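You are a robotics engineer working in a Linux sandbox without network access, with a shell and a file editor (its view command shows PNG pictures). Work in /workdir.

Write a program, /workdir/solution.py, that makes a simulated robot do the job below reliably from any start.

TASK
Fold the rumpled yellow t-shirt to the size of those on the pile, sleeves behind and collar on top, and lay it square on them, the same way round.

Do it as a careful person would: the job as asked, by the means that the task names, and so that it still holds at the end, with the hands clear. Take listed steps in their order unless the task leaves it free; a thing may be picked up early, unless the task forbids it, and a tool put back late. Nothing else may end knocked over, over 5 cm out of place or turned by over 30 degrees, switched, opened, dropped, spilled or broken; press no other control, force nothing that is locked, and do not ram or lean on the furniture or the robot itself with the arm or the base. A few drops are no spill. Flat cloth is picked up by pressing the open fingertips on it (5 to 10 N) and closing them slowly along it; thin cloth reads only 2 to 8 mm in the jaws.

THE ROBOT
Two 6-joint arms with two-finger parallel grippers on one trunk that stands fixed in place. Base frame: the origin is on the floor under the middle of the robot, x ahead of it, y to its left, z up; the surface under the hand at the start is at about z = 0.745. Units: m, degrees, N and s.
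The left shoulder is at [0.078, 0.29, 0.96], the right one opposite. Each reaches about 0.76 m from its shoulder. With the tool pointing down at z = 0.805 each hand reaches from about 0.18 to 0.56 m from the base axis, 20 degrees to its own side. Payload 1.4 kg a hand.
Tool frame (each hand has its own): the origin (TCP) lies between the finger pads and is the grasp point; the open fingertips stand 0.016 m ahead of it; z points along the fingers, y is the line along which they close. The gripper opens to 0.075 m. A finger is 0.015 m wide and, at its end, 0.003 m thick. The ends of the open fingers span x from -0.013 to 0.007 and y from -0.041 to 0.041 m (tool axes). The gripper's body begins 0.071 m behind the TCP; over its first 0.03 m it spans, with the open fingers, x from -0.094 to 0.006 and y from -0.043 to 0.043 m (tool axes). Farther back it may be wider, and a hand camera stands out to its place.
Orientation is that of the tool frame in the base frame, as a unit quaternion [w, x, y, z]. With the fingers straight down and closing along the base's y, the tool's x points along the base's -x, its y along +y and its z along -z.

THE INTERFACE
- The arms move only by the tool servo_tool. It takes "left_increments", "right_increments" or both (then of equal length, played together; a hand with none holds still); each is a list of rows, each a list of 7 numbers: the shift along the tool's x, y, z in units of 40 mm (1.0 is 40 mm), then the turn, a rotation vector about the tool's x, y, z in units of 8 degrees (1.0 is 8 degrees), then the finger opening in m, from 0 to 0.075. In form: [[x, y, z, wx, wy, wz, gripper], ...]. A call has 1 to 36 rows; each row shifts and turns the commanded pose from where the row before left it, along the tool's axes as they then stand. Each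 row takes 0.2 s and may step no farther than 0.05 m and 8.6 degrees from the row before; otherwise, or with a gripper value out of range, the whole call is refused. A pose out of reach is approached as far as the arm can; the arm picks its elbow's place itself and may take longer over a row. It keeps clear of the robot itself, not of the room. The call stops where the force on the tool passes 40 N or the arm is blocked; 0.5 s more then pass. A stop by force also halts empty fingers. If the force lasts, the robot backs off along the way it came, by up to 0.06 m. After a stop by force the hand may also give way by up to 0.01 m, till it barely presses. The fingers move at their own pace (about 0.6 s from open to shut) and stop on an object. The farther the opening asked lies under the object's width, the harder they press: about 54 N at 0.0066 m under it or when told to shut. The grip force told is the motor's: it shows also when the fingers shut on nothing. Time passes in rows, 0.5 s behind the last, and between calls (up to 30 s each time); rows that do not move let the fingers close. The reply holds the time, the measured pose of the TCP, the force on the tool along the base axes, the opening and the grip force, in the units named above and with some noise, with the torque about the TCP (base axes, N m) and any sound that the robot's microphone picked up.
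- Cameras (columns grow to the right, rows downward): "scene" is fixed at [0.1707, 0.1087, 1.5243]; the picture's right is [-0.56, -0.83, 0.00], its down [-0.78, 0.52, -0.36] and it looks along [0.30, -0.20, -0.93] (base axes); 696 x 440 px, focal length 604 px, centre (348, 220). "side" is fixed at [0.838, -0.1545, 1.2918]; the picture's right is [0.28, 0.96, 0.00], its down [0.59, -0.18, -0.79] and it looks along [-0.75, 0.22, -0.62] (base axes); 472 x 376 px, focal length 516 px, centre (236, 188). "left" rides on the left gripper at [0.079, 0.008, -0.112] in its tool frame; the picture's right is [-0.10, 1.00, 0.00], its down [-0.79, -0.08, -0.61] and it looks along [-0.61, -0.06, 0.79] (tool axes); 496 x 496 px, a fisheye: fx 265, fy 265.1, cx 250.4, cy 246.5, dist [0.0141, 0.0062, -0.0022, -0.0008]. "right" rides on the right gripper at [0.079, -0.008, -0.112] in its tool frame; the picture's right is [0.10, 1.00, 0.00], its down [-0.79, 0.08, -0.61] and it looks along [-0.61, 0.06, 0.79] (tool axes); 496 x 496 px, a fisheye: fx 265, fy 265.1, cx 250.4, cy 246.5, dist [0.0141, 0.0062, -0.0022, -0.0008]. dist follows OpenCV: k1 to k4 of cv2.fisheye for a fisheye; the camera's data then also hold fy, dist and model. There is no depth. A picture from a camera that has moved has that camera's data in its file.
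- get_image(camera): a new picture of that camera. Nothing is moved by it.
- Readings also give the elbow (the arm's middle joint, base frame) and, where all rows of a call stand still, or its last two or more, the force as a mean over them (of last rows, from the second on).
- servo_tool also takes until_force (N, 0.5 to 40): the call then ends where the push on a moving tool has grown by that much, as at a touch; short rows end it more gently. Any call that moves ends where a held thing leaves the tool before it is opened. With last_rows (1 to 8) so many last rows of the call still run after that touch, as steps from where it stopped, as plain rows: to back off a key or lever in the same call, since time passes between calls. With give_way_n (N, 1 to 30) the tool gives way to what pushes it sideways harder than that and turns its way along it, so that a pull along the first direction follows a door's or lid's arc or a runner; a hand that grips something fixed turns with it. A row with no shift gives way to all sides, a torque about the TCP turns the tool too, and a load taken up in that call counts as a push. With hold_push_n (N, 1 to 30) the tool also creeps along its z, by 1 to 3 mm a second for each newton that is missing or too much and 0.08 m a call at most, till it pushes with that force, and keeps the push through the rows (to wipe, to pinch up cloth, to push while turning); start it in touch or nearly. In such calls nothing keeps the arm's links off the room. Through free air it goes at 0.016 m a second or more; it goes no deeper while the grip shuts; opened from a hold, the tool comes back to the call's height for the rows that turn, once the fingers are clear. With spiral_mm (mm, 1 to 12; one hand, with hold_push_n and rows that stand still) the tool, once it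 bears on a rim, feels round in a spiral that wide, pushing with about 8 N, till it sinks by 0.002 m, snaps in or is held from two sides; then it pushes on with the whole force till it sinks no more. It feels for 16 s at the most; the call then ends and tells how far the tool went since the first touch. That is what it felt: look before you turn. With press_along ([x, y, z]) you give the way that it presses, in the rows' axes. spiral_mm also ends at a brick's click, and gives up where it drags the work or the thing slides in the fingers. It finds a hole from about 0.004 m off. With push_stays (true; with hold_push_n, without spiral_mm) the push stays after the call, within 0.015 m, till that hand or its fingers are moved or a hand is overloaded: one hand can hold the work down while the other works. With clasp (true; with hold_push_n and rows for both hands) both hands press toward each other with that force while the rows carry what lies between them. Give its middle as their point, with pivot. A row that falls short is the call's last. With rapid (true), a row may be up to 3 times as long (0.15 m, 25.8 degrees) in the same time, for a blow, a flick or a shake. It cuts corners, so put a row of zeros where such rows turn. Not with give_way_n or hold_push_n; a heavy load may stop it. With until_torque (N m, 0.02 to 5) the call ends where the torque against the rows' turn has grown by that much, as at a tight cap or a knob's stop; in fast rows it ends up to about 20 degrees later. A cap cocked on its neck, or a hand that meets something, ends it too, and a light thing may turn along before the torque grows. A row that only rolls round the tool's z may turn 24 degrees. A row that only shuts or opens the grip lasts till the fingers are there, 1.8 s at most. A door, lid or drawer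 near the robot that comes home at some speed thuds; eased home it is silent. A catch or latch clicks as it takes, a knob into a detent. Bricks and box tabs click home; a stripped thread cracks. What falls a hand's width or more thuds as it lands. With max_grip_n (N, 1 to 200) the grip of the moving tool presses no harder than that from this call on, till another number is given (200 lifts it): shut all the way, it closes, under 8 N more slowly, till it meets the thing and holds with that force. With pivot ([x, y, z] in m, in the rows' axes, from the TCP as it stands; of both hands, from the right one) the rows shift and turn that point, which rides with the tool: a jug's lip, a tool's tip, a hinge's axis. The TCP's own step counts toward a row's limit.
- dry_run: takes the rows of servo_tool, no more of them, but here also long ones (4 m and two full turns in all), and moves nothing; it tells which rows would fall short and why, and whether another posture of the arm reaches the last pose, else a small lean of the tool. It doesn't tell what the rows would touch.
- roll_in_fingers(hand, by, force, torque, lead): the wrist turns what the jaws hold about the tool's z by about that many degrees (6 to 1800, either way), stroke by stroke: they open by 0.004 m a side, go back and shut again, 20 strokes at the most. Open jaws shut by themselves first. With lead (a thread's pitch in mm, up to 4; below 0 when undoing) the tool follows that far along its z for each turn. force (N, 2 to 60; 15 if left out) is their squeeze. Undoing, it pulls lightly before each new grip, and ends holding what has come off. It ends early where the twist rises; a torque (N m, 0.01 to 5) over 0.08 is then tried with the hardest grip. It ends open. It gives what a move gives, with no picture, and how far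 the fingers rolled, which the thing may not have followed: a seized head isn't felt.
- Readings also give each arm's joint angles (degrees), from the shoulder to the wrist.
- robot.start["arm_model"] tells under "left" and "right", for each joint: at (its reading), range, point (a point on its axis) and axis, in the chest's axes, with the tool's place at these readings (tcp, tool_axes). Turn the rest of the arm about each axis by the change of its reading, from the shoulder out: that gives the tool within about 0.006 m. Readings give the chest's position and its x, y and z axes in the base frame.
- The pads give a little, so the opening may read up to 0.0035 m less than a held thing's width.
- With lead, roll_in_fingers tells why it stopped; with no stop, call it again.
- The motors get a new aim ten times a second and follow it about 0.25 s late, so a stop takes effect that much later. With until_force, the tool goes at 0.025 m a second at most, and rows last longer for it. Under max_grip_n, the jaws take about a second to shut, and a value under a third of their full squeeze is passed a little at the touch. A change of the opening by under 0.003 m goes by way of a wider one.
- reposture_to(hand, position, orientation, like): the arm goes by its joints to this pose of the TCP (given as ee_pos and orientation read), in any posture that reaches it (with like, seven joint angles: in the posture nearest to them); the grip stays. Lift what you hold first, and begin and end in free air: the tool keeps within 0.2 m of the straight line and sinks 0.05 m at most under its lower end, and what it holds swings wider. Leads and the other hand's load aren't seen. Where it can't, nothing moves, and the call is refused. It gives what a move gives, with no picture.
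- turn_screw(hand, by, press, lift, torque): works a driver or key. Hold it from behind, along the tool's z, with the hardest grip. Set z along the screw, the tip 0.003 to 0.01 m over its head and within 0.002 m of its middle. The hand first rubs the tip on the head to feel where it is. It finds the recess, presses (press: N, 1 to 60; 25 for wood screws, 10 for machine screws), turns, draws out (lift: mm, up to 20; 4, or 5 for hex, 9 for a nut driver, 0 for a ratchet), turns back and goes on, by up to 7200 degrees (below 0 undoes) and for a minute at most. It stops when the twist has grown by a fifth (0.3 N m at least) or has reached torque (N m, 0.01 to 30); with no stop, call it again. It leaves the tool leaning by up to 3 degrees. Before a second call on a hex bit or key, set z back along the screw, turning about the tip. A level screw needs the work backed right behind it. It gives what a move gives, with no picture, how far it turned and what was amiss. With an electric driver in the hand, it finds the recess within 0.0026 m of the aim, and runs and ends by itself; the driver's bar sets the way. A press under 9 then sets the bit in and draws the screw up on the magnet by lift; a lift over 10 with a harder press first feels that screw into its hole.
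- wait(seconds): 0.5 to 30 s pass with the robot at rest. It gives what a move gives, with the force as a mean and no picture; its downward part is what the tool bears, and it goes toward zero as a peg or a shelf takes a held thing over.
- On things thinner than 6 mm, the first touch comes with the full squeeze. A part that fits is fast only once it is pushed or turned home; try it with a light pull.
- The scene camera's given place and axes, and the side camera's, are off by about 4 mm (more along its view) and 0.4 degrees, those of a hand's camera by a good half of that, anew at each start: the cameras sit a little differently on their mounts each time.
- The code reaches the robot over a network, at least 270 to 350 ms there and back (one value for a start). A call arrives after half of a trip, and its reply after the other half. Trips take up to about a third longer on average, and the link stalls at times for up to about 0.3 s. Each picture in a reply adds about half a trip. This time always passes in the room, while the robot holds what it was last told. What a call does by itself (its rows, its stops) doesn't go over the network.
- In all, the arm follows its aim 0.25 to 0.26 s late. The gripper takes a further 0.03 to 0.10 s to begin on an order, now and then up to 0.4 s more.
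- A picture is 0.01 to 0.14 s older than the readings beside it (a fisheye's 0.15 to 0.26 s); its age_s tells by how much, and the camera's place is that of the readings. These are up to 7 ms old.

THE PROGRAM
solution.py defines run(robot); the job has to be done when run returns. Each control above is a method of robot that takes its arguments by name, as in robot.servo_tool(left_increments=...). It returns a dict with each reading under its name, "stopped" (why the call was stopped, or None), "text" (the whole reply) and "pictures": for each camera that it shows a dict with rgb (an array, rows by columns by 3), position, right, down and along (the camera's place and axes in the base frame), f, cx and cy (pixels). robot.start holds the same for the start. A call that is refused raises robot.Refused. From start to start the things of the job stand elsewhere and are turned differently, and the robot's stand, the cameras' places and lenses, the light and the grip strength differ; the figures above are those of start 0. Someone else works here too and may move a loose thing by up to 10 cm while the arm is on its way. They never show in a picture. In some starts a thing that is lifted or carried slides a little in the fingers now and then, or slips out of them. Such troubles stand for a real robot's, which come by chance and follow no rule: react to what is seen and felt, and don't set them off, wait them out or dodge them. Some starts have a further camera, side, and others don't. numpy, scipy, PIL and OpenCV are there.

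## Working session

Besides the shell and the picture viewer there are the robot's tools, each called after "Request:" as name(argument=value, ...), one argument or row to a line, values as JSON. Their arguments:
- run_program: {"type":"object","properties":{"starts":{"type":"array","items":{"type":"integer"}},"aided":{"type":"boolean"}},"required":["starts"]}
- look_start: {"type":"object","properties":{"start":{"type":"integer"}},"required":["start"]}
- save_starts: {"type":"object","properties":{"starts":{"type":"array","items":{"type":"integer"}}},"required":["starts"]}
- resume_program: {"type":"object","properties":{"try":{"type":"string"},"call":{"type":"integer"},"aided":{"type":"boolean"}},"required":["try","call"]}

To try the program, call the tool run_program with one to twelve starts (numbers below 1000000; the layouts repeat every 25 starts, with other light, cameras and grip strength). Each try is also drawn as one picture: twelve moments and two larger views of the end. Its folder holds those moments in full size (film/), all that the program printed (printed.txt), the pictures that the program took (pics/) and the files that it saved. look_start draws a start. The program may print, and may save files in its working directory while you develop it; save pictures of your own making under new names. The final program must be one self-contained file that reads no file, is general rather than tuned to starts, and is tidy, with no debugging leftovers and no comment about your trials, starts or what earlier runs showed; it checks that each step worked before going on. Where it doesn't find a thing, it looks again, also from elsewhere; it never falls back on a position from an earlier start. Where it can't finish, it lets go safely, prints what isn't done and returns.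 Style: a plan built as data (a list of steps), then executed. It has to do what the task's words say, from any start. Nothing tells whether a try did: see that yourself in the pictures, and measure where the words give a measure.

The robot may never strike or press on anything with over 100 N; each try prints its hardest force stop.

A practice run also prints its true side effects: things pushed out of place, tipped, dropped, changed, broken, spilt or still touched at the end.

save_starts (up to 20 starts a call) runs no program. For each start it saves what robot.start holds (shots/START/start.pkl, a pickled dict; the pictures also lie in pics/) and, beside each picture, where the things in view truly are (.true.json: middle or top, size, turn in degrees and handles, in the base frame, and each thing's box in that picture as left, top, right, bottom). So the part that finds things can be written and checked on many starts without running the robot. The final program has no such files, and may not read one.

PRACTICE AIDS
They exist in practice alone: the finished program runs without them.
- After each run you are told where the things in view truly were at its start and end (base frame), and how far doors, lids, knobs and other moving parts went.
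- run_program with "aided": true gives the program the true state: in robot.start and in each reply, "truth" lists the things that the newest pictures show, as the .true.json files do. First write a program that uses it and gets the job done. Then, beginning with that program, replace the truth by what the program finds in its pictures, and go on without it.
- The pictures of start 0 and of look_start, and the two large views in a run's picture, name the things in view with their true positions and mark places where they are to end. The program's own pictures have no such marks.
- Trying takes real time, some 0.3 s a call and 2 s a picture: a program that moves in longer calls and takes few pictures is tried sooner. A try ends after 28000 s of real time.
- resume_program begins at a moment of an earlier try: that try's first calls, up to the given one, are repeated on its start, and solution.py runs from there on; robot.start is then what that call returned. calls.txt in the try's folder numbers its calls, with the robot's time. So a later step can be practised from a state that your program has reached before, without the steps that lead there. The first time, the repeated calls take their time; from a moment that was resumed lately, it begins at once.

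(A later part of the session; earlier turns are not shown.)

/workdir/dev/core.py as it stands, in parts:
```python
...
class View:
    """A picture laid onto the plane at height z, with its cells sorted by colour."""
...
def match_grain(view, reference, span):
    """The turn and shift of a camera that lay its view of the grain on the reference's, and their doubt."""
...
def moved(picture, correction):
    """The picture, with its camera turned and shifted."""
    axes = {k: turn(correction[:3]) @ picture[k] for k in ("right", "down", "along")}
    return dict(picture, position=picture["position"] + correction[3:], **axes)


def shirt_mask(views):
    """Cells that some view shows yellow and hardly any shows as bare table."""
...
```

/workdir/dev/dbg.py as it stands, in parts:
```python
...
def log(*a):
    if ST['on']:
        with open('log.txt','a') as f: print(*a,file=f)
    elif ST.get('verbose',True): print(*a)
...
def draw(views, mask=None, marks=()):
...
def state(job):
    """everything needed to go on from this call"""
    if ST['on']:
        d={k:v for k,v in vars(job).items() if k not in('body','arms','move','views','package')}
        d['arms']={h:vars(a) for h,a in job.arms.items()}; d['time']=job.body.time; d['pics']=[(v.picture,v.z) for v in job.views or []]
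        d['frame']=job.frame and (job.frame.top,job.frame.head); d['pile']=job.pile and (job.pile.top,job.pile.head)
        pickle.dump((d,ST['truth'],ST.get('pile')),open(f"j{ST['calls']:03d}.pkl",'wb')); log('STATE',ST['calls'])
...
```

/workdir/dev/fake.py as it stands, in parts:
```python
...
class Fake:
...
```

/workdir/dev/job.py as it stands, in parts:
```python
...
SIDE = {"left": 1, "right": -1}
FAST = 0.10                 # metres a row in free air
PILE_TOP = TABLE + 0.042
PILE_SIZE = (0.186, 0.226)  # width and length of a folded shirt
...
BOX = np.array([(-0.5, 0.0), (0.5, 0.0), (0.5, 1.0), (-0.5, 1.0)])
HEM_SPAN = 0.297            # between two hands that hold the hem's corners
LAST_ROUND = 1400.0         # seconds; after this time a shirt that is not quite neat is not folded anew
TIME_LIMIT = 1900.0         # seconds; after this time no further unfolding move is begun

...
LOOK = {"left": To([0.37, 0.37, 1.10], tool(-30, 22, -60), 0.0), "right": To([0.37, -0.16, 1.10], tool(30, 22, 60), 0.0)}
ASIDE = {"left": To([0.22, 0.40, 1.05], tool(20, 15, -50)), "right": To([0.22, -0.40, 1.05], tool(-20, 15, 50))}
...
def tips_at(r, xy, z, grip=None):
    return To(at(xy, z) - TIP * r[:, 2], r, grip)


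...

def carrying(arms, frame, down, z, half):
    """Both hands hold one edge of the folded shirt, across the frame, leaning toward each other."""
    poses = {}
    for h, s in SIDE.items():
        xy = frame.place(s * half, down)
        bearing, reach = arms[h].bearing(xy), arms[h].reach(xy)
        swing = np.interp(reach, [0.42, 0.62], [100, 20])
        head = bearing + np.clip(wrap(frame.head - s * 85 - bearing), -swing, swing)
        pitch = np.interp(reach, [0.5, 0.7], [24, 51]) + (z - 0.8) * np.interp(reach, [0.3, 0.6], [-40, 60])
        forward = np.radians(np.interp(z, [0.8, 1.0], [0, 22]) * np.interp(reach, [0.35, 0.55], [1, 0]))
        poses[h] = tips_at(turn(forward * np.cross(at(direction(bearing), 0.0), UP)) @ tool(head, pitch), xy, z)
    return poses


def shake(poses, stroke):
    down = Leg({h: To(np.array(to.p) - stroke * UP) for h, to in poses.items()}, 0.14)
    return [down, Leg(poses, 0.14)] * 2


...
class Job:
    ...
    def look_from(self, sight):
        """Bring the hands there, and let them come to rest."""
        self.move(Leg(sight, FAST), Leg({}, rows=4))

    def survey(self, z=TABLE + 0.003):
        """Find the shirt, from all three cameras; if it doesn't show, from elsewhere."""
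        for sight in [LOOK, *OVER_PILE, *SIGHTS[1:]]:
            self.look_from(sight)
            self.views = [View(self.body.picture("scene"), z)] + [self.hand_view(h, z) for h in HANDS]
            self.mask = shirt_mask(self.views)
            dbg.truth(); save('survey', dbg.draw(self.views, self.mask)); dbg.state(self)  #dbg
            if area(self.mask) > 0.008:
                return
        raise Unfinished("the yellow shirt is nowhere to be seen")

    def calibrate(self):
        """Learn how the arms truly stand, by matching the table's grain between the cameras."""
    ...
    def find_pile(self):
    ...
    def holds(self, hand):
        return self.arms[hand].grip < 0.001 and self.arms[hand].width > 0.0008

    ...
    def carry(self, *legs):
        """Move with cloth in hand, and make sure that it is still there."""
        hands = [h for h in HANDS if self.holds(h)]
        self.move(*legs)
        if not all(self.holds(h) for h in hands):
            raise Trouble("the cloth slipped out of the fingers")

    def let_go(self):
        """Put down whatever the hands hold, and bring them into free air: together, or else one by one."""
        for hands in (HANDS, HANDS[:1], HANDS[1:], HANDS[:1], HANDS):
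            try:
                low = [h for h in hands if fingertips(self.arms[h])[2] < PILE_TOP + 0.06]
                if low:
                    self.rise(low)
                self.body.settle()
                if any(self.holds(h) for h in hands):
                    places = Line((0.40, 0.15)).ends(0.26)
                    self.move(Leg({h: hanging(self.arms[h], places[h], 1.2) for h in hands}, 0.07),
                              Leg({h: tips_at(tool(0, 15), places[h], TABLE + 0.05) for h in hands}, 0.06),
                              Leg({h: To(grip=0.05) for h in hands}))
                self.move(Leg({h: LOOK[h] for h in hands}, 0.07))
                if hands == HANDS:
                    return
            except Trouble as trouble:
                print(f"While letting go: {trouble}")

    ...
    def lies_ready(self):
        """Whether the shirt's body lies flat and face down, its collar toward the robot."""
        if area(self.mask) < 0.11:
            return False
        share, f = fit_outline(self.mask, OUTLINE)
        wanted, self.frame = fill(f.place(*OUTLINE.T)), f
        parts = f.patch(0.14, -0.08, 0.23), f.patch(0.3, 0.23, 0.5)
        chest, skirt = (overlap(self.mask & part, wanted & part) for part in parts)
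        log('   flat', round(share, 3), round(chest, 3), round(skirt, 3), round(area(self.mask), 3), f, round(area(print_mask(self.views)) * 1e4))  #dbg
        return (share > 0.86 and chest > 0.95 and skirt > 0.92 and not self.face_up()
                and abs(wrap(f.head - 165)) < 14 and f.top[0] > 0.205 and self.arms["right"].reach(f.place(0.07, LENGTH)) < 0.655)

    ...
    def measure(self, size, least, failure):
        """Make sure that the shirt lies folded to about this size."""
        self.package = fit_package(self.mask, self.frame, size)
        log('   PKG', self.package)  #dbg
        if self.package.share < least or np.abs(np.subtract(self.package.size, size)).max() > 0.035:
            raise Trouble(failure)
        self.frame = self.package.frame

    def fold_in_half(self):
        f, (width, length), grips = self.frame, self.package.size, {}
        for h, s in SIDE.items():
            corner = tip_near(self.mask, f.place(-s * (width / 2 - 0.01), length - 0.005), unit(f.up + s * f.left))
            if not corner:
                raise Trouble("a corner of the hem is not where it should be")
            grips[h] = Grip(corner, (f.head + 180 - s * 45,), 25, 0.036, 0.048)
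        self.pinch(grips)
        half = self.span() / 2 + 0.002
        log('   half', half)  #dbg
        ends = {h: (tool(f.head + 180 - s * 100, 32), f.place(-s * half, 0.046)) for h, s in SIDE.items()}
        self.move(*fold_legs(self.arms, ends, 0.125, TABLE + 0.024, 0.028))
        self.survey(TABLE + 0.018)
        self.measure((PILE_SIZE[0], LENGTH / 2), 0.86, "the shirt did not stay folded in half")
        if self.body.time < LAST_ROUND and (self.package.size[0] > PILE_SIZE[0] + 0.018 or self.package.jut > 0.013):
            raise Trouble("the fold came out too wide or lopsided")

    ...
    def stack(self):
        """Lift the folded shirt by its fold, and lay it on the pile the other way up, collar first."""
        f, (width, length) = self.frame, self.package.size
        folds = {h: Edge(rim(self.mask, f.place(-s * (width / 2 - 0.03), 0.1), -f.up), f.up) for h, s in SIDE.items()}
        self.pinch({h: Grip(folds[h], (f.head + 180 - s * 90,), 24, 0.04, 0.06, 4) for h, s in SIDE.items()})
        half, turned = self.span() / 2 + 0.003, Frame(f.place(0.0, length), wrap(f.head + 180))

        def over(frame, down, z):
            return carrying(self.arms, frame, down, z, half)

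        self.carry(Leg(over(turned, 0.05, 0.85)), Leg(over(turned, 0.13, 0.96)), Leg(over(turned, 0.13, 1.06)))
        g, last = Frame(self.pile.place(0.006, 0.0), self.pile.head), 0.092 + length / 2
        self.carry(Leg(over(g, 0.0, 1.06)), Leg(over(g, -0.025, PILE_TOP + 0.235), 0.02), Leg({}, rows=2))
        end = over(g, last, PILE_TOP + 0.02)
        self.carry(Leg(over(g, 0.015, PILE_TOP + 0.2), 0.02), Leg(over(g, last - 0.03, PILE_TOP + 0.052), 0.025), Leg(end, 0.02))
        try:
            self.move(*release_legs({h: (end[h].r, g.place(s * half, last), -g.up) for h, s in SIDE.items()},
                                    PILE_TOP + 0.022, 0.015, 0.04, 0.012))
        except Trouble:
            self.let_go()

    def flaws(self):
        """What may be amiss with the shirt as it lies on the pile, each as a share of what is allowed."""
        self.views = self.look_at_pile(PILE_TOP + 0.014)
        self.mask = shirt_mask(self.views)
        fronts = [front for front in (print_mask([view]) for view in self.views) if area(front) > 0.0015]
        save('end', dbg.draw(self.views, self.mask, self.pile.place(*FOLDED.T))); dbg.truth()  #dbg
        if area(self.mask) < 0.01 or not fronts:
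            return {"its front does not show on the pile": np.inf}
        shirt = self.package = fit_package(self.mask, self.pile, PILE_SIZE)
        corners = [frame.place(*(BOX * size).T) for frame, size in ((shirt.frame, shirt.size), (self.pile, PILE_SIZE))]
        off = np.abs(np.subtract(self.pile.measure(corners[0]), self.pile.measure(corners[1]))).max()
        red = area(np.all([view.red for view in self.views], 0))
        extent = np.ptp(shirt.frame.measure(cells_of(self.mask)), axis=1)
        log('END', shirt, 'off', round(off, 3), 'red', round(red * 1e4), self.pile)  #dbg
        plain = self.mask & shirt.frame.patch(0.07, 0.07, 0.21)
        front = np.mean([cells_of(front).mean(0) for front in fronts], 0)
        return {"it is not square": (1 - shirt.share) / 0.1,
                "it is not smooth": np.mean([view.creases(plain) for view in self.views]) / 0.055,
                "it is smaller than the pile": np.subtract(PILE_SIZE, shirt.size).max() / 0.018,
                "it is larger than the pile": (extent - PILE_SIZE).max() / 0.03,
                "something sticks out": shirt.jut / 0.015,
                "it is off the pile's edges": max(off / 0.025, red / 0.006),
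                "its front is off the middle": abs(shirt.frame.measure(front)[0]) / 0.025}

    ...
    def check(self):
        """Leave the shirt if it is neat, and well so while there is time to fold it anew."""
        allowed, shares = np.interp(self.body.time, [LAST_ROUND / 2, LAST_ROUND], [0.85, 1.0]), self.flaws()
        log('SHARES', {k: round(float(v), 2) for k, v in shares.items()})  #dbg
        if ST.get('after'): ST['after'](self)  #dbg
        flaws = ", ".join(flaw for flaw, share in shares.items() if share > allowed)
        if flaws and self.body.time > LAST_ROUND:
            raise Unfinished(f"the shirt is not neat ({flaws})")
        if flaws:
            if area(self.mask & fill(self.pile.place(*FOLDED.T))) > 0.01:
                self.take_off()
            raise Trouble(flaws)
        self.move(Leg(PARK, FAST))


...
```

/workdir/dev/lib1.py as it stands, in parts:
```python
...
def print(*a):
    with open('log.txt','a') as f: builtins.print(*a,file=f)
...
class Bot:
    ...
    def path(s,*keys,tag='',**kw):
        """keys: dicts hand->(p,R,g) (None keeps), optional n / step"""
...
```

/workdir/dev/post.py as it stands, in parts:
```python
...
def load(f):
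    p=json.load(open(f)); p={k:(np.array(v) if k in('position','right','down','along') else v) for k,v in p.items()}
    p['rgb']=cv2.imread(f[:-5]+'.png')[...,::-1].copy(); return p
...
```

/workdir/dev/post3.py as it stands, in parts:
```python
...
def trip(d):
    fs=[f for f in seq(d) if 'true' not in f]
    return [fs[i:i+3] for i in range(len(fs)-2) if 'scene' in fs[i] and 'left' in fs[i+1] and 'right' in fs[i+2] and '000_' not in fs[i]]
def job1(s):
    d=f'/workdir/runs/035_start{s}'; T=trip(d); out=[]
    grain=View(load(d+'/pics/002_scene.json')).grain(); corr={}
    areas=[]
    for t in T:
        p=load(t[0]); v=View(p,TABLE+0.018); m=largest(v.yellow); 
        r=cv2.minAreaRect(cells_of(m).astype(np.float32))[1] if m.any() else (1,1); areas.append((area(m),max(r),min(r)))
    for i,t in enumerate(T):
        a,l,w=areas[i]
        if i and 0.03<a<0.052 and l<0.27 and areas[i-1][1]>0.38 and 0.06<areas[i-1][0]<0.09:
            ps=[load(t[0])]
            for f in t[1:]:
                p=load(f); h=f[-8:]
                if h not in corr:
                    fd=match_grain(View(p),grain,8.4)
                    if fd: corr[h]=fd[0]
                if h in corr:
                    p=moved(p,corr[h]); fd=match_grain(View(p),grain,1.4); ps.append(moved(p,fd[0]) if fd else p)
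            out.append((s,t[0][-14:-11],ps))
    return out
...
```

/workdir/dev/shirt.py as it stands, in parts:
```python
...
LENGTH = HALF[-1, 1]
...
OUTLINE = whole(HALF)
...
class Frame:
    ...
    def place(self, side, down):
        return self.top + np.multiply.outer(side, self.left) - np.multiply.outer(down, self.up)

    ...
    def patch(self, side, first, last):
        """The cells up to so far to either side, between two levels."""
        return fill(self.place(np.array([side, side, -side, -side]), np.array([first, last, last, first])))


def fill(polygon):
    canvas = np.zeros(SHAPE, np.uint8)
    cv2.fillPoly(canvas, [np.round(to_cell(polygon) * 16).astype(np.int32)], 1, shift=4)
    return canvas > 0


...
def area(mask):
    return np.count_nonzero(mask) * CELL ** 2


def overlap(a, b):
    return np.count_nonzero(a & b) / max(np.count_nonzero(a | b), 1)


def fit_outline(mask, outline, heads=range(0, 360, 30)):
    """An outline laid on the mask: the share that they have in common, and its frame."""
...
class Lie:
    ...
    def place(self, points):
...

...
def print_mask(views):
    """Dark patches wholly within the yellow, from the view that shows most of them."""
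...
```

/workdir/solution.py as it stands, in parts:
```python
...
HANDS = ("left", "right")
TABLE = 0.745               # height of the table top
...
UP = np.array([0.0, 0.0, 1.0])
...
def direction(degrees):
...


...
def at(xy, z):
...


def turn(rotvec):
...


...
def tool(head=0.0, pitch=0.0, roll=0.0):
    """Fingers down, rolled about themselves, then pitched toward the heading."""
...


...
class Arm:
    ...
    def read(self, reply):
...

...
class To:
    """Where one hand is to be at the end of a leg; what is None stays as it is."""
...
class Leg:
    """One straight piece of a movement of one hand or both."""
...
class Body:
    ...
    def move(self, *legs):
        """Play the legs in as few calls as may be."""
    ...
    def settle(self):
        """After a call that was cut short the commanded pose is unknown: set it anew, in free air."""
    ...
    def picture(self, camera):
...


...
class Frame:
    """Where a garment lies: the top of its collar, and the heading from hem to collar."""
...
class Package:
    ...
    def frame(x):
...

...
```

View /workdir/pics/v.jpg

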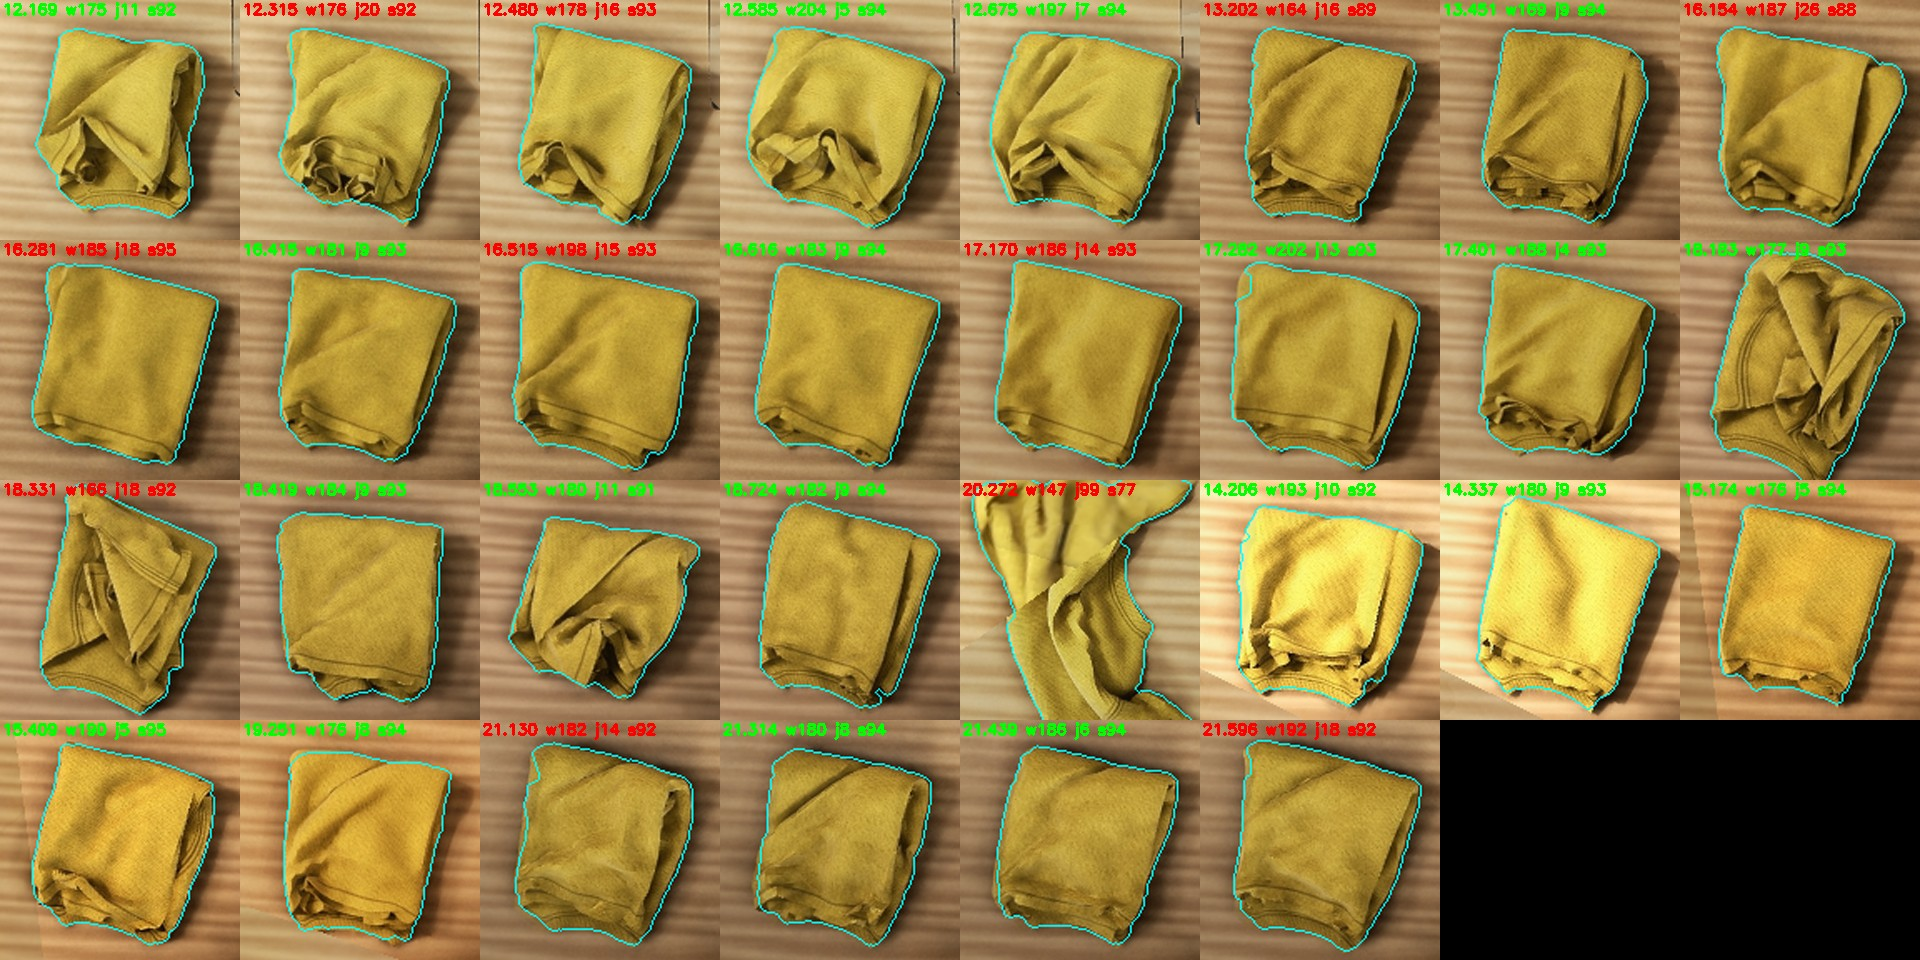

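View /workdir/pics/w.jpg

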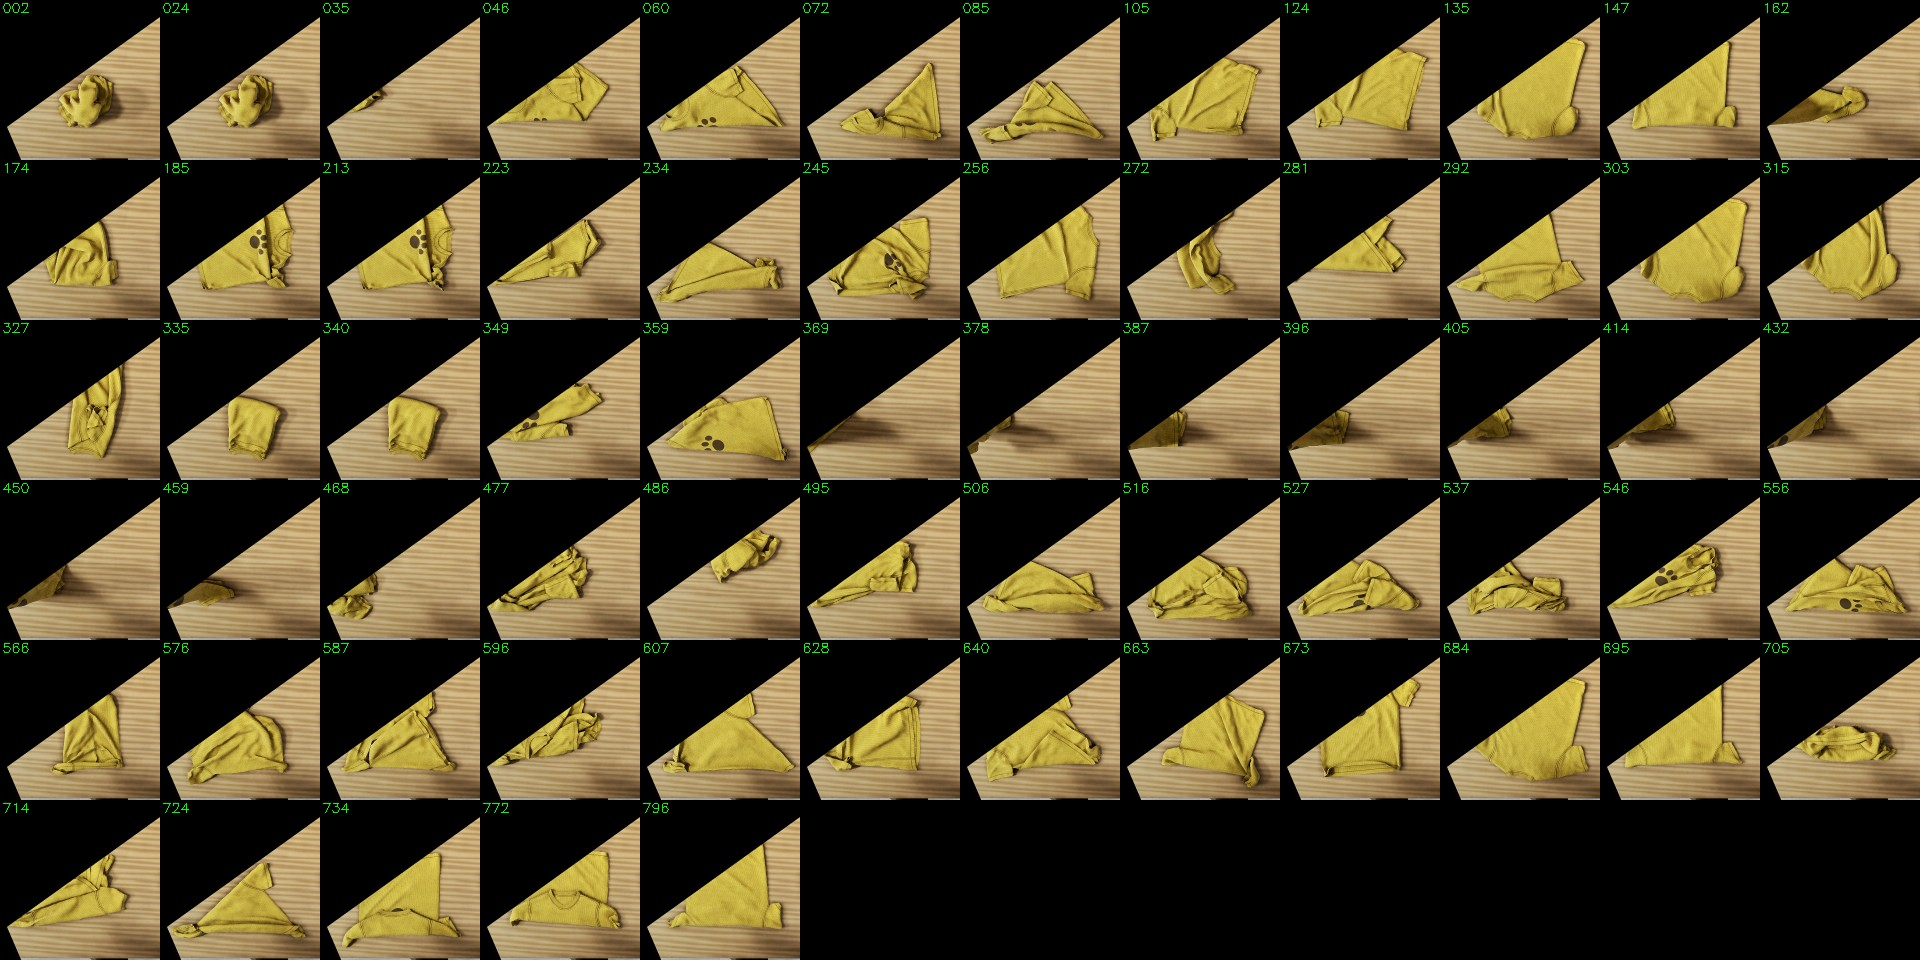

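```bash
cd /workdir/dev; cat > post5.py <<'E'
from post3 import *
d='/workdir/runs/035_start20'; T={t[0][-14:-11]:t for t in trip(d)}
rows=[]
for cam in (1,2):
    rows.append(np.hstack([cv2.resize(load(T[k][cam])['rgb'],(240,240),interpolation=cv2.INTER_AREA) for k in ('162','369','378','396','414','432','459','468')]))
grain=View(load(d+'/pics/002_scene.json')).grain(); tiles=[]; corr={}
for k in ('135','303','684','695'):
    t=T[k]; ps=[load(t[0])]
    for f in t[1:]:
        p=load(f); h=f[-8:]
        if h not in corr:
            fd=match_grain(View(p),grain,8.4)
            if fd: corr[h]=fd[0]
        if h in corr:
            p=moved(p,corr[h]); fd=match_grain(View(p),grain,1.4); ps.append(moved(p,fd[0]) if fd else p)
    views=[View(p,TABLE+0.003) for p in ps]; m=shirt_mask(views); share,f=fit_outline(m,OUTLINE); wanted=fill(f.place(*OUTLINE.T))
    print(k,len(ps),round(share,3),[round(overlap(m&part,wanted&part),3) for part in (f.patch(0.14,-0.08,0.23),f.patch(0.3,0.23,0.5))],f,np.linalg.norm(f.place(0.07,LENGTH)-[0.06,-0.3]),area(print_mask(views)))
    im=dbg.draw(views,m,f.place(*OUTLINE.T))[40:360,70:390]; tiles.append(cv2.resize(im,(480,480)))
cv2.imwrite('/workdir/pics/v.jpg',np.vstack(rows+[np.hstack(tiles)])[...,::-1],[1,90])
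E
timeout 100 python3 post5.py
```

```text
135 3 0.901 [np.float64(0.963), np.float64(0.941)] Frame(top=array([0.23564418, 0.16211332]), head=np.float64(164.44867589155723)) 0.6320815985153182 0.0
303 3 0.913 [np.float64(0.99), np.float64(0.922)] Frame(top=array([0.22217531, 0.13360548]), head=np.float64(167.46039166034643)) 0.6246546243487779 0.0
684 3 0.938 [np.float64(0.991), np.float64(0.923)] Frame(top=array([0.22597153, 0.15045202]), head=np.float64(166.57522205401438)) 0.6305323886867105 0.0
695 3 0.779 [np.float64(0.62), np.float64(0.964)] Frame(top=array([0.19004537, 0.15595946]), head=np.float64(179.8749491411479)) 0.6753919869784841 0.0
```

View /workdir/pics/v.jpg

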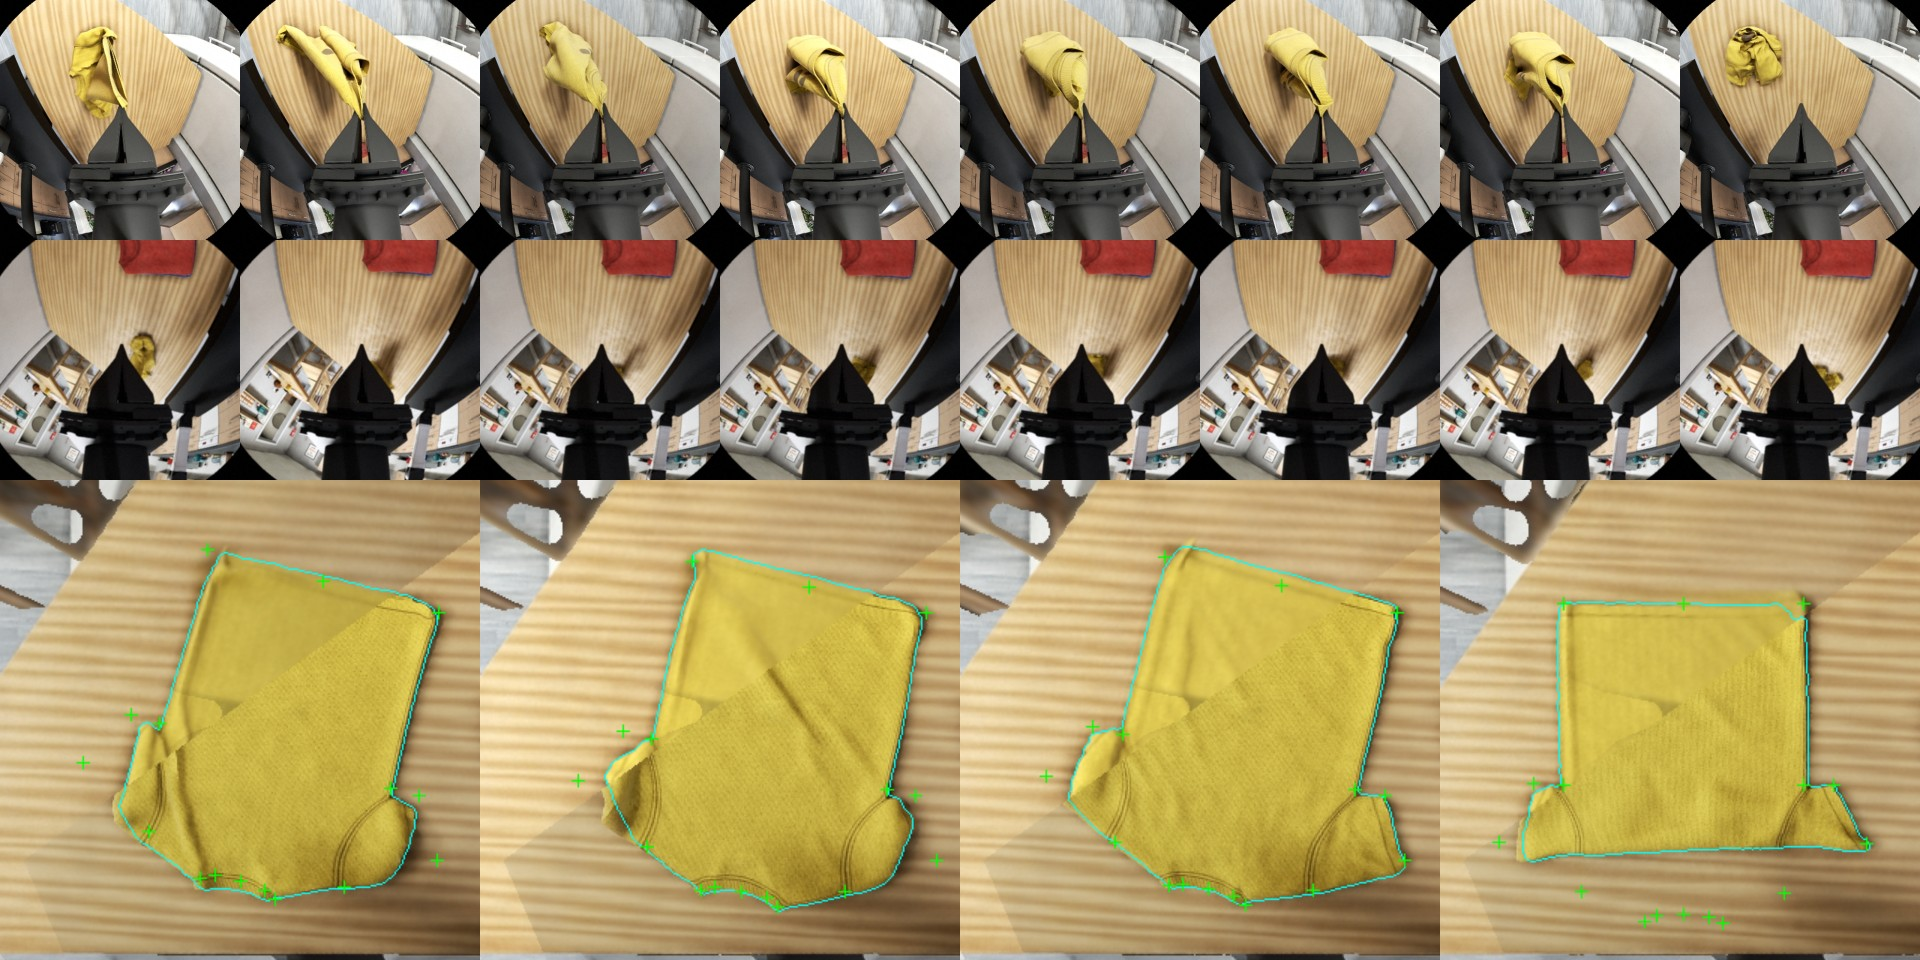

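```bash
cd /workdir; sed -n 98,123p runs/035_start21/calls.txt | tr '\n' ';'; echo; grep -h "   flat" runs/03[12]_*/log.txt | awk '$2>0.85{print $2,$3,$4}' | sort -k3 | tr '\n' ';'; cd dev; python3 - <<'E'
j=open('job.py').read()
def sub(t,a,b):
    assert t.count(a)==1,(t.count(a),a); return t.replace(a,b)
j=sub(j,"self.package.size[0] > PILE_SIZE[0] + 0.018 or self.package.jut > 0.013","self.package.size[0] > PILE_SIZE[0] + 0.022 or self.package.jut > 0.021")
j=sub(j,"chest > 0.95 and skirt > 0.92","chest > 0.945 and skirt > 0.9")
j=sub(j,".max() / 0.018,",".max() / 0.023,")
j=sub(j,'''def carrying(arms, frame, down, z, half):
    """Both hands hold one edge of the folded shirt, across the frame, leaning toward each other."""''','''def carrying(arms, frame, down, z, half, backs=(0.0, 0.0)):
    """Both hands hold one edge of the folded shirt, across the frame, leaning toward each other and so far back."""''')
j=sub(j,'''    for h, s in SIDE.items():
        xy = frame.place(s * half, down)
''','''    for (h, s), back in zip(SIDE.items(), backs):
        xy = frame.place(s * half, down)
''')
j=sub(j,'''        poses[h] = tips_at(turn(forward * np.cross(at(direction(bearing), 0.0), UP)) @ tool(head, pitch), xy, z)
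''','''        r = turn(forward * np.cross(at(direction(bearing), 0.0), UP)) @ tool(head, pitch)
        poses[h] = tips_at(turn([0.0, np.radians(back), 0.0]) @ r, xy, z)
''')
j=sub(j,'''        def over(frame, down, z):
            return carrying(self.arms, frame, down, z, half)
''','''        def over(frame, down, z, backs=(0.0, 0.0)):
            return carrying(self.arms, frame, down, z, half, backs)
''')
j=sub(j,'''        g, last = Frame(self.pile.place(0.006, 0.0), self.pile.head), 0.092 + length / 2
''','''        last = 0.092 + length / 2
        # Close to the trunk the wrists lean away from it, and the shirt is laid a little farther out.
        room = self.pile.place(0.006 + np.array([half, -half]), last + 0.027)[:, 0] - TRUNK
        backs = np.interp(room, [0.0, 0.027], [ST.get('back', 24), 0])  #clean: backs = np.interp(room, [0.0, 0.027], [24, 0])
        g = Frame(self.pile.place(0.006, np.clip(room.min(), -0.016, 0.0)), self.pile.head)
        log('   room', room.round(3), backs)  #dbg
''')
j=sub(j,'''        end = over(g, last, PILE_TOP + 0.02)
        self.carry(Leg(over(g, 0.015, PILE_TOP + 0.2), 0.02), Leg(over(g, last - 0.03, PILE_TOP + 0.052), 0.025), Leg(end, 0.02))
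''','''        end = over(g, last, PILE_TOP + 0.02, backs)
        self.carry(Leg(over(g, 0.015, PILE_TOP + 0.2), 0.02), Leg(over(g, last - 0.03, PILE_TOP + 0.052, backs), 0.025),
                   Leg(end, 0.02))
''')
j=sub(j,'''HEM_SPAN = 0.297 ''','''TRUNK = 0.208               # the least x that the fingertips reach low in front of the trunk
HEM_SPAN = 0.297 ''')
j=sub(j,'''            self.look_from(sight)
            self.views = [View(self.body.picture("scene"), z)]''','''            self.look_from(sight)
            for hand in filter(self.holds, HANDS):
                self.shake_off(hand)
                self.look_from(sight)
            self.views = [View(self.body.picture("scene"), z)]''')
j=sub(j,'''    def let_go(self):''','''    def shake_off(self, hand):
        """Fling off cloth that has caught on a finger, over the middle of the table."""
        over = {hand: To([0.40, 0.2 * (hand == "left"), 1.05], tool(0, 15), 0.075)}
        self.move(Leg({HANDS[hand == "left"]: ASIDE[HANDS[hand == "left"]]}, FAST), Leg(over, 0.07), *shake(over, 0.13) * 2)

    def let_go(self):''')
j=sub(j,"LAST_ROUND = 1400.0 ","LAST_ROUND = 2600.0 ")
j=sub(j,"TIME_LIMIT = 1900.0 ","TIME_LIMIT = 3100.0 ")
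j=sub(j,"np.interp(self.body.time, [LAST_ROUND / 2, LAST_ROUND], [0.85, 1.0])","np.interp(self.body.time, [LAST_ROUND / 4, LAST_ROUND / 2], [0.9, 1.0])")
open('job.py','w').write(j)
E
python3 ft.py 2>&1 | cut -c1-100 | tr '\n' ';'
cat > rs.py <<'E'
import sys
open('/workdir/solution.py','w').write('''import sys,os,pickle; sys.path.insert(0,'/workdir/dev')
import dbg,job
from job import *
def run(robot):
    class R:
        Refused=robot.Refused
        start={**pickle.load(open('/workdir/shots/21/start.pkl','rb')),**{k:v for k,v in robot.start.items() if k!='arm_model' or v}}
        def __getattr__(s,k): return getattr(robot,k)
    j=Job(R()); j.body.adrift=set(HANDS); j.body.settle()
    if os.path.exists('/tmp/cal21.pkl'):
        e,j.grain,p=pickle.load(open('/tmp/cal21.pkl','rb')); j.pile=Frame(*p)
        for h in HANDS: j.arms[h].errors=e[h]
    else:
        j.calibrate(); j.find_pile(); pickle.dump(({h:j.arms[h].errors for h in HANDS},j.grain,(j.pile.top,j.pile.head)),open('/tmp/cal21.pkl','wb'))
    j.frame=Frame(np.array([.24,.14]),166.); j.survey(TABLE+0.018); j.measure((PILE_SIZE[0],LENGTH/2),0.8,'x')
    print([j.holds(h) for h in HANDS],j.package)
    '''+sys.argv[1]+'''
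    j.stack(); print({k:round(float(v),2) for k,v in j.flaws().items()},j.package); dbg.state(j)
    '''+(sys.argv[2] if len(sys.argv)>2 else '')+'\n')
E
python3 rs.py "pass" "j.look_from(LOOK); j.shake_off('left'); j.look_from(LOOK); j.shake_off('right'); j.look_from(LOOK); print('shaken')"
python3 - <<'E'
from fake import *
import dbg; dbg.ST['verbose']=False
from job import *
f=Fake(21); j=Job(f); j.look_from(LOOK)
for h in HANDS: j.shake_off(h); j.look_from(LOOK); print(f.state['text'],j.body.time)
import ast; ast.parse(open('/workdir/solution.py').read())
E
grep -ho "w[0-9.]* | r .* w[0-9.]*$" ../runs/032_*/log.txt >/dev/null; grep -B1 "pic scene" ../runs/03[12]_*/log.txt | grep -o " w[0-9.]*" | sort | uniq -c | sort -rn | head -20 | tr '\n' ';'
```

```text
98 234.7 s servo_tool;99 235.1 s get_image;100 235.7 s get_image;101 236.9 s get_image;102 239.0 s servo_tool;103 239.6 s dry_run;104 244.1 s servo_tool;105 250.1 s servo_tool;106 252.6 s servo_tool;107 253.0 s get_image;108 253.6 s get_image;109 254.7 s get_image;110 259.1 s servo_tool;111 259.5 s get_image;112 263.8 s servo_tool;113 264.2 s get_image;114 266.6 s servo_tool;115 267.1 s dry_run;116 271.1 s servo_tool;117 274.2 s servo_tool;118 278.4 s servo_tool;119 282.4 s servo_tool;120 283.9 s servo_tool;121 286.0 s servo_tool;122 289.5 s servo_tool;123 293.0 s servo_tool;
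0.871 0.983 0.8;0.889 0.977 0.854;0.876 0.951 0.857;0.855 0.893 0.864;0.896 0.972 0.875;0.913 0.963 0.879;0.869 0.969 0.901;0.895 0.971 0.907;0.924 0.979 0.911;0.918 0.961 0.913;0.902 0.964 0.921;0.916 0.992 0.923;0.914 0.975 0.929;0.863 0.961 0.93;0.914 0.986 0.932;0.902 0.983 0.933;0.936 0.961 0.933;0.904 0.99 0.94;0.926 0.989 0.94;0.907 0.984 0.941;0.916 0.985 0.941;0.918 0.99 0.945;0.903 0.966 0.946;0.867 0.856 0.947;0.866 0.846 0.948;0.909 0.961 0.951;0.925 0.991 0.951;0.871 0.959 0.953;0.918 0.982 0.953;0.939 0.992 0.954;0.903 0.98 0.958;0.934 0.99 0.958;0.858 0.831 0.964;0.872 0.851 0.97;0.941 0.994 0.971;0.878 0.978 0.972;0.921 0.987 0.972;0.906 0.947 0.973;0.883 0.84 0.977;0.933 0.985 0.98;0.926 0.986 0.981;0 (0.33, -0.27, -16) ok 78.6 '';1 (0.43, -0.29, 17) ok 78.6 '';2 (0.33, -0.29, 17) ok 78.2 '';3 (0.43, -0.27, -16) ok 78.6 '';  fast joint left [  0.  20. -33.   8.  -2.   6.];4 (0.45, -0.31, -20) ok 79.0 '';5 (0.32, -0.25, 20) ok 78.4 '';6 (0.33, -0.27, -16) ok 78.4 '';7 (0.43, -0.29, 17) ok 78.2 '';8 (0.33, -0.29, 17) ok 78.4 '';9 (0.43, -0.27, -16) ok 78.6 '';  fast joint left [  0.  20. -33.   7.  -2.   6.];10 (0.45, -0.31, -20) ok 78.6 '';11 (0.32, -0.25, 20) ok 78.2 ''; 10.8
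 18.2
    658  w0.0;     11  w1.4;      3  w1.7;      1  w6.4;      1  w3.8;
```

Request:
resume_program(
  try="035_start21",
  call=109,
)

```text
start 21: the program ran to its end; ended at 342 s after 40 calls; force stops 0; side effects: none; picture: runs/038_start21/film.png
truly, at the start (base frame, m): small yellow t-shirt middle [0.385, 0.145, 0.779], its own corners (two of the hem, then the upper outer ends) [[0.317, 0.145, 0.747], [0.374, 0.146, 0.746], [0.415, 0.051, 0.746], [0.327, 0.227, 0.751]], the middle of its top edge [0.477, 0.139, 0.746], 21% lying open; folded red t-shirt middle [0.313, -0.277, 0.776], turned -89.0 degrees; folded blue t-shirt middle [0.311, -0.274, 0.755], turned -91.0 degrees
truly, at the end (base frame, m): small yellow t-shirt middle [0.281, -0.275, 0.804], its own corners (two of the hem, then the upper outer ends) [[0.322, -0.247, 0.794], [0.344, -0.295, 0.791], [0.26, -0.25, 0.805], [0.3, -0.24, 0.809]], the middle of its top edge [0.424, -0.27, 0.788], 27% lying open; folded red t-shirt middle [0.313, -0.277, 0.776], turned -89.0 degrees; folded blue t-shirt middle [0.311, -0.274, 0.755], turned -91.0 degrees
[False, False] Package(frame=Frame(top=array([0.25316831, 0.1655389 ]), head=np.float64(165.99341774215782)), size=(np.float64(0.18184994942071556), np.float64(0.2140078749590418)), share=np.float64(0.9262560777957861), jut=np.float64(0.012940920567099945))
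{'it is not square': 0.84, 'it is not smooth': 0.75, 'it is smaller than the pile': 0.77, 'it is larger than the pile': 0.98, 'something sticks out': 0.97, "it is off the pile's edges": 0.79, 'its front is off the middle': 0.52} Package(frame=Frame(top=array([ 0.43333034, -0.26498539]), head=np.float64(3.686766789090825)), size=(np.float64(0.1682681294685747), np.float64(0.252417218822249)), share=np.float64(0.9160800296406076), jut=np.float64(0.014583381983963709))
shaken
```

```bash
cd /workdir; cp dev/final_v7.py solution.py; d=$(ls -d runs/0*_start21 | tail -1); echo $d; ls $d; cut -c1-210 $d/log.txt | grep -v "learn\|pic \|grain" | tail -42
```

```text
runs/038_start21
calls.txt
d001_pile.jpg
d002_survey.jpg
d003_end.jpg
film
film.png
j024.pkl
j035.pkl
log.txt
p004.pkl
p006.pkl
p007.pkl
p009.pkl
p010.pkl
p012.pkl
p013.pkl
p015.pkl
p016.pkl
p018.pkl
p020.pkl
p022.pkl
p023.pkl
p024.pkl
p033.pkl
p035.pkl
pics
printed.txt
solution.py
#1 reposture left [ 0. -1.  0.]
#2 reposture right [-0.  0.  0.]
#3 [1585s cpu1.3 t=259.4] n=7 | l [0.171, 0.473, 1.021] e[1, 3, 1] F[2, 3, 3] w0.0 | r [0.173, -0.474, 1.023] e[3, -4, 3] F[0, 3, -2] w0.0
#5 [1592s cpu1.4 t=263.2] n=11 | l [0.37, 0.371, 1.097] e[0, 1, -3] F[-2, 0, -3] w0.0 | r [0.371, -0.162, 1.098] e[1, -2, -2] F[-2, -2, -3] w0.0
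#8 [1606s cpu3.5 t=268.6] n=7 | l [0.253, 0.255, 0.958] e[3, -5, -2] F[3, 0, 1] w0.0 | r [0.297, -0.276, 0.957] e[-3, 4, -3] F[4, 0, 2] w0.0
#11 [1618s cpu4.6 t=273.2] n=8 | l [0.551, 0.193, 0.922] e[1, -7, 2] F[-6, 2, -2] w0.0 | r [0.529, -0.117, 0.922] e[-1, 3, 2] F[-6, -4, -2] w0.0
#14 [1630s cpu5.5 t=277.8] n=8 | l [0.359, 0.157, 0.96] e[-1, -3, 0] F[3, -1, 0] w0.0 | r [0.301, -0.079, 0.899] e[1, 1, -1] F[3, 3, 0] w0.0
#17 [1643s cpu6.6 t=283.4] n=12 | l [0.372, 0.369, 1.096] e[2, -1, -4] F[-1, -1, -2] w0.0 | r [0.379, -0.27, 1.097] e[-1, 0, -3] F[0, 1, -1] w0.0
#19 [1652s cpu7.0 t=287.8] n=13 | l [0.372, 0.369, 1.096] e[2, -1, -4] F[-1, 0, -2] w0.0 | r [0.381, -0.27, 1.099] e[1, 0, -1] F[3, 2, 2] w0.0
   pile fits [(np.float64(0.848), 2), (np.float64(0.656), 76), (np.float64(0.845), -177), (np.float64(0.654), -103)]
pile 0.8484060168266296 Frame(top=array([ 0.42486941, -0.26823378]), head=np.float64(2.3868480478163008)) None
saved 1 pile
#21 [1659s cpu7.6 t=291.1] n=6 | l [0.372, 0.369, 1.096] e[2, -1, -4] F[0, 0, -3] w0.0 | r [0.37, -0.16, 1.1] e[0, 0, 0] F[0, -1, 0] w0.0
saved 2 survey
STATE 24
   PKG Package(frame=Frame(top=array([0.25316831, 0.1655389 ]), head=np.float64(165.99341774215782)), size=(np.float64(0.18184994942071556), np.float64(0.2140078749590418)), share=np.float64(0.9262560777957861)
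#25 [1670s cpu8.5 t=295.5] n=2 | l [0.372, 0.369, 1.096] e[2, -1, -4] F[2, 0, 0] w65.9 | r [0.37, -0.16, 1.1] e[0, 0, 0] F[0, -1, -1] w65.9
   axes left [0.455 0.178] wanted [-104.] got -105 24
   axes right [0.423 0.06 ] wanted [76.] got 77 24
#26 dry 14 ok
#27 [1707s cpu8.7 t=300.4] n=14 | l [0.455, 0.188, 0.77] e[10, 0, 21] F[2, 1, 10] w8.0 | r [0.424, 0.06, 0.773] e[13, 12, 25] F[3, 1, 8] w8.2
#28 [1758s cpu8.8 t=303.3] n=10 | l [0.34, 0.211, 1.071] e[-4, 0, -3] F[-3, 2, -6] w7.6 | r [0.312, 0.076, 1.066] e[-4, -1, -6] F[-3, -5, -6] w8.0
   room [-0.012 -0.007] [24. 24.]
#29 [1798s cpu8.9 t=307.4] n=16 | l [0.453, -0.186, 1.029] e[-2, 1, -1] F[-4, 5, -2] w7.6 | r [0.454, -0.328, 1.035] e[-5, 0, -2] F[-4, 2, -2] w8.0
#30 [1846s cpu9.0 t=311.7] n=15 | l [0.249, -0.205, 0.829] e[9, -4, 9] F[-5, 10, 0] w7.6 | r [0.251, -0.337, 0.824] e[6, 0, 4] F[2, 0, 2] w7.8
#31 [1882s cpu9.1 t=313.8] n=6 | l [0.207, -0.197, 0.886] e[0, 5, -11] F[0, 0, -3] w40.1 | r [0.212, -0.339, 0.897] e[-1, 0, -1] F[1, 1, -2] w39.9
#32 [1895s cpu9.1 t=317.5] n=14 | l [0.366, 0.371, 1.093] e[-4, 1, -7] F[-3, -2, -4] w0.0 | r [0.38, -0.269, 1.1] e[0, 1, 0] F[3, -2, 2] w0.0
#34 [1904s cpu9.6 t=321.9] n=13 | l [0.366, 0.371, 1.093] e[-4, 1, -7] F[-3, -2, -3] w0.0 | r [0.381, -0.269, 1.099] e[1, 1, -1] F[2, -1, 1] w0.0
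saved 3 end
END Package(frame=Frame(top=array([ 0.43333034, -0.26498539]), head=np.float64(3.686766789090825)), size=(np.float64(0.1682681294685747), np.float64(0.252417218822249)), share=np.float64(0.9160800296406076), ju
STATE 35
#36 [1911s cpu10.2 t=325.2] n=6 | l [0.366, 0.371, 1.093] e[-4, 1, -7] F[-2, -1, -3] w0.0 | r [0.372, -0.162, 1.103] e[2, -2, 3] F[-2, -2, -4] w0.0
#37 [1920s cpu10.2 t=330.2] n=20 | l [0.412, 0.203, 1.053] e[12, 3, 3] F[-1, 0, 1] w75.0 | r [0.225, -0.402, 1.057] e[5, -2, 7] F[1, -2, 1] w0.0
#38 [1925s cpu10.3 t=333.1] n=10 | l [0.375, 0.374, 1.099] e[5, 4, -1] F[1, -1, 1] w0.0 | r [0.366, -0.162, 1.103] e[-4, -2, 3] F[-3, -2, -4] w0.0
#39 [1932s cpu10.3 t=338.7] n=19 | l [0.22, 0.4, 1.052] e[0, 0, 2] F[2, -1, 3] w0.0 | r [0.401, -0.002, 1.063] e[1, -2, 13] F[-5, -5, -4] w75.0
#40 [1939s cpu10.4 t=341.6] n=10 | l [0.368, 0.372, 1.099] e[-2, 2, -1] F[-1, -1, -2] w0.0 | r [0.37, -0.159, 1.097] e[0, 1, -3] F[2, 1, 2] w0.0
```

```bash
cd /workdir/dev; cat > cmp.py <<'E'
import cv2,numpy as np,sys
R='/workdir/runs/'; cols=[[R+'035_start21/pics/151_right.png',R+'035_start21/pics/153_right.png']]
import glob
for d in sys.argv[1:]: cols.append(sorted(glob.glob(R+d+'_start21/pics/*right.png'))[-2:])
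cv2.imwrite('/workdir/pics/v.jpg',np.hstack([np.vstack([cv2.resize(cv2.imread(f)[:300,70:430],(480,400),interpolation=cv2.INTER_CUBIC) for f in c]) for c in cols]),[1,92])
E
python3 cmp.py 038
```

```text
[ WARN:0@0.027] global loadsave.cpp:275 findDecoder imread_('/workdir/runs/035_start21/pics/153_right.png'): can't open/read file: check file path/integrity
Traceback (most recent call last):
  File "/workdir/dev/cmp.py", line 5, in <module>
    cv2.imwrite('/workdir/pics/v.jpg',np.hstack([np.vstack([cv2.resize(cv2.imread(f)[:300,70:430],(480,400),interpolation=cv2.INTER_CUBIC) for f in c]) for c in cols]),[1,92])
                                                                       ~~~~~~~~~~~~~^^^^^^^^^^^^^
TypeError: 'NoneType' object is not subscriptable
```

View /workdir/pics/v.jpg

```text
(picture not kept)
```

```bash
cd /workdir/dev; sed -i "s#cols=\[\[.*#import glob; cols=[[f for f in sorted(glob.glob(R+'035_start21/pics/*right.png')) if f[-13:-10]>='151'][:2]]#" cmp.py; python3 cmp.py 038
```

```text
(no output)
```

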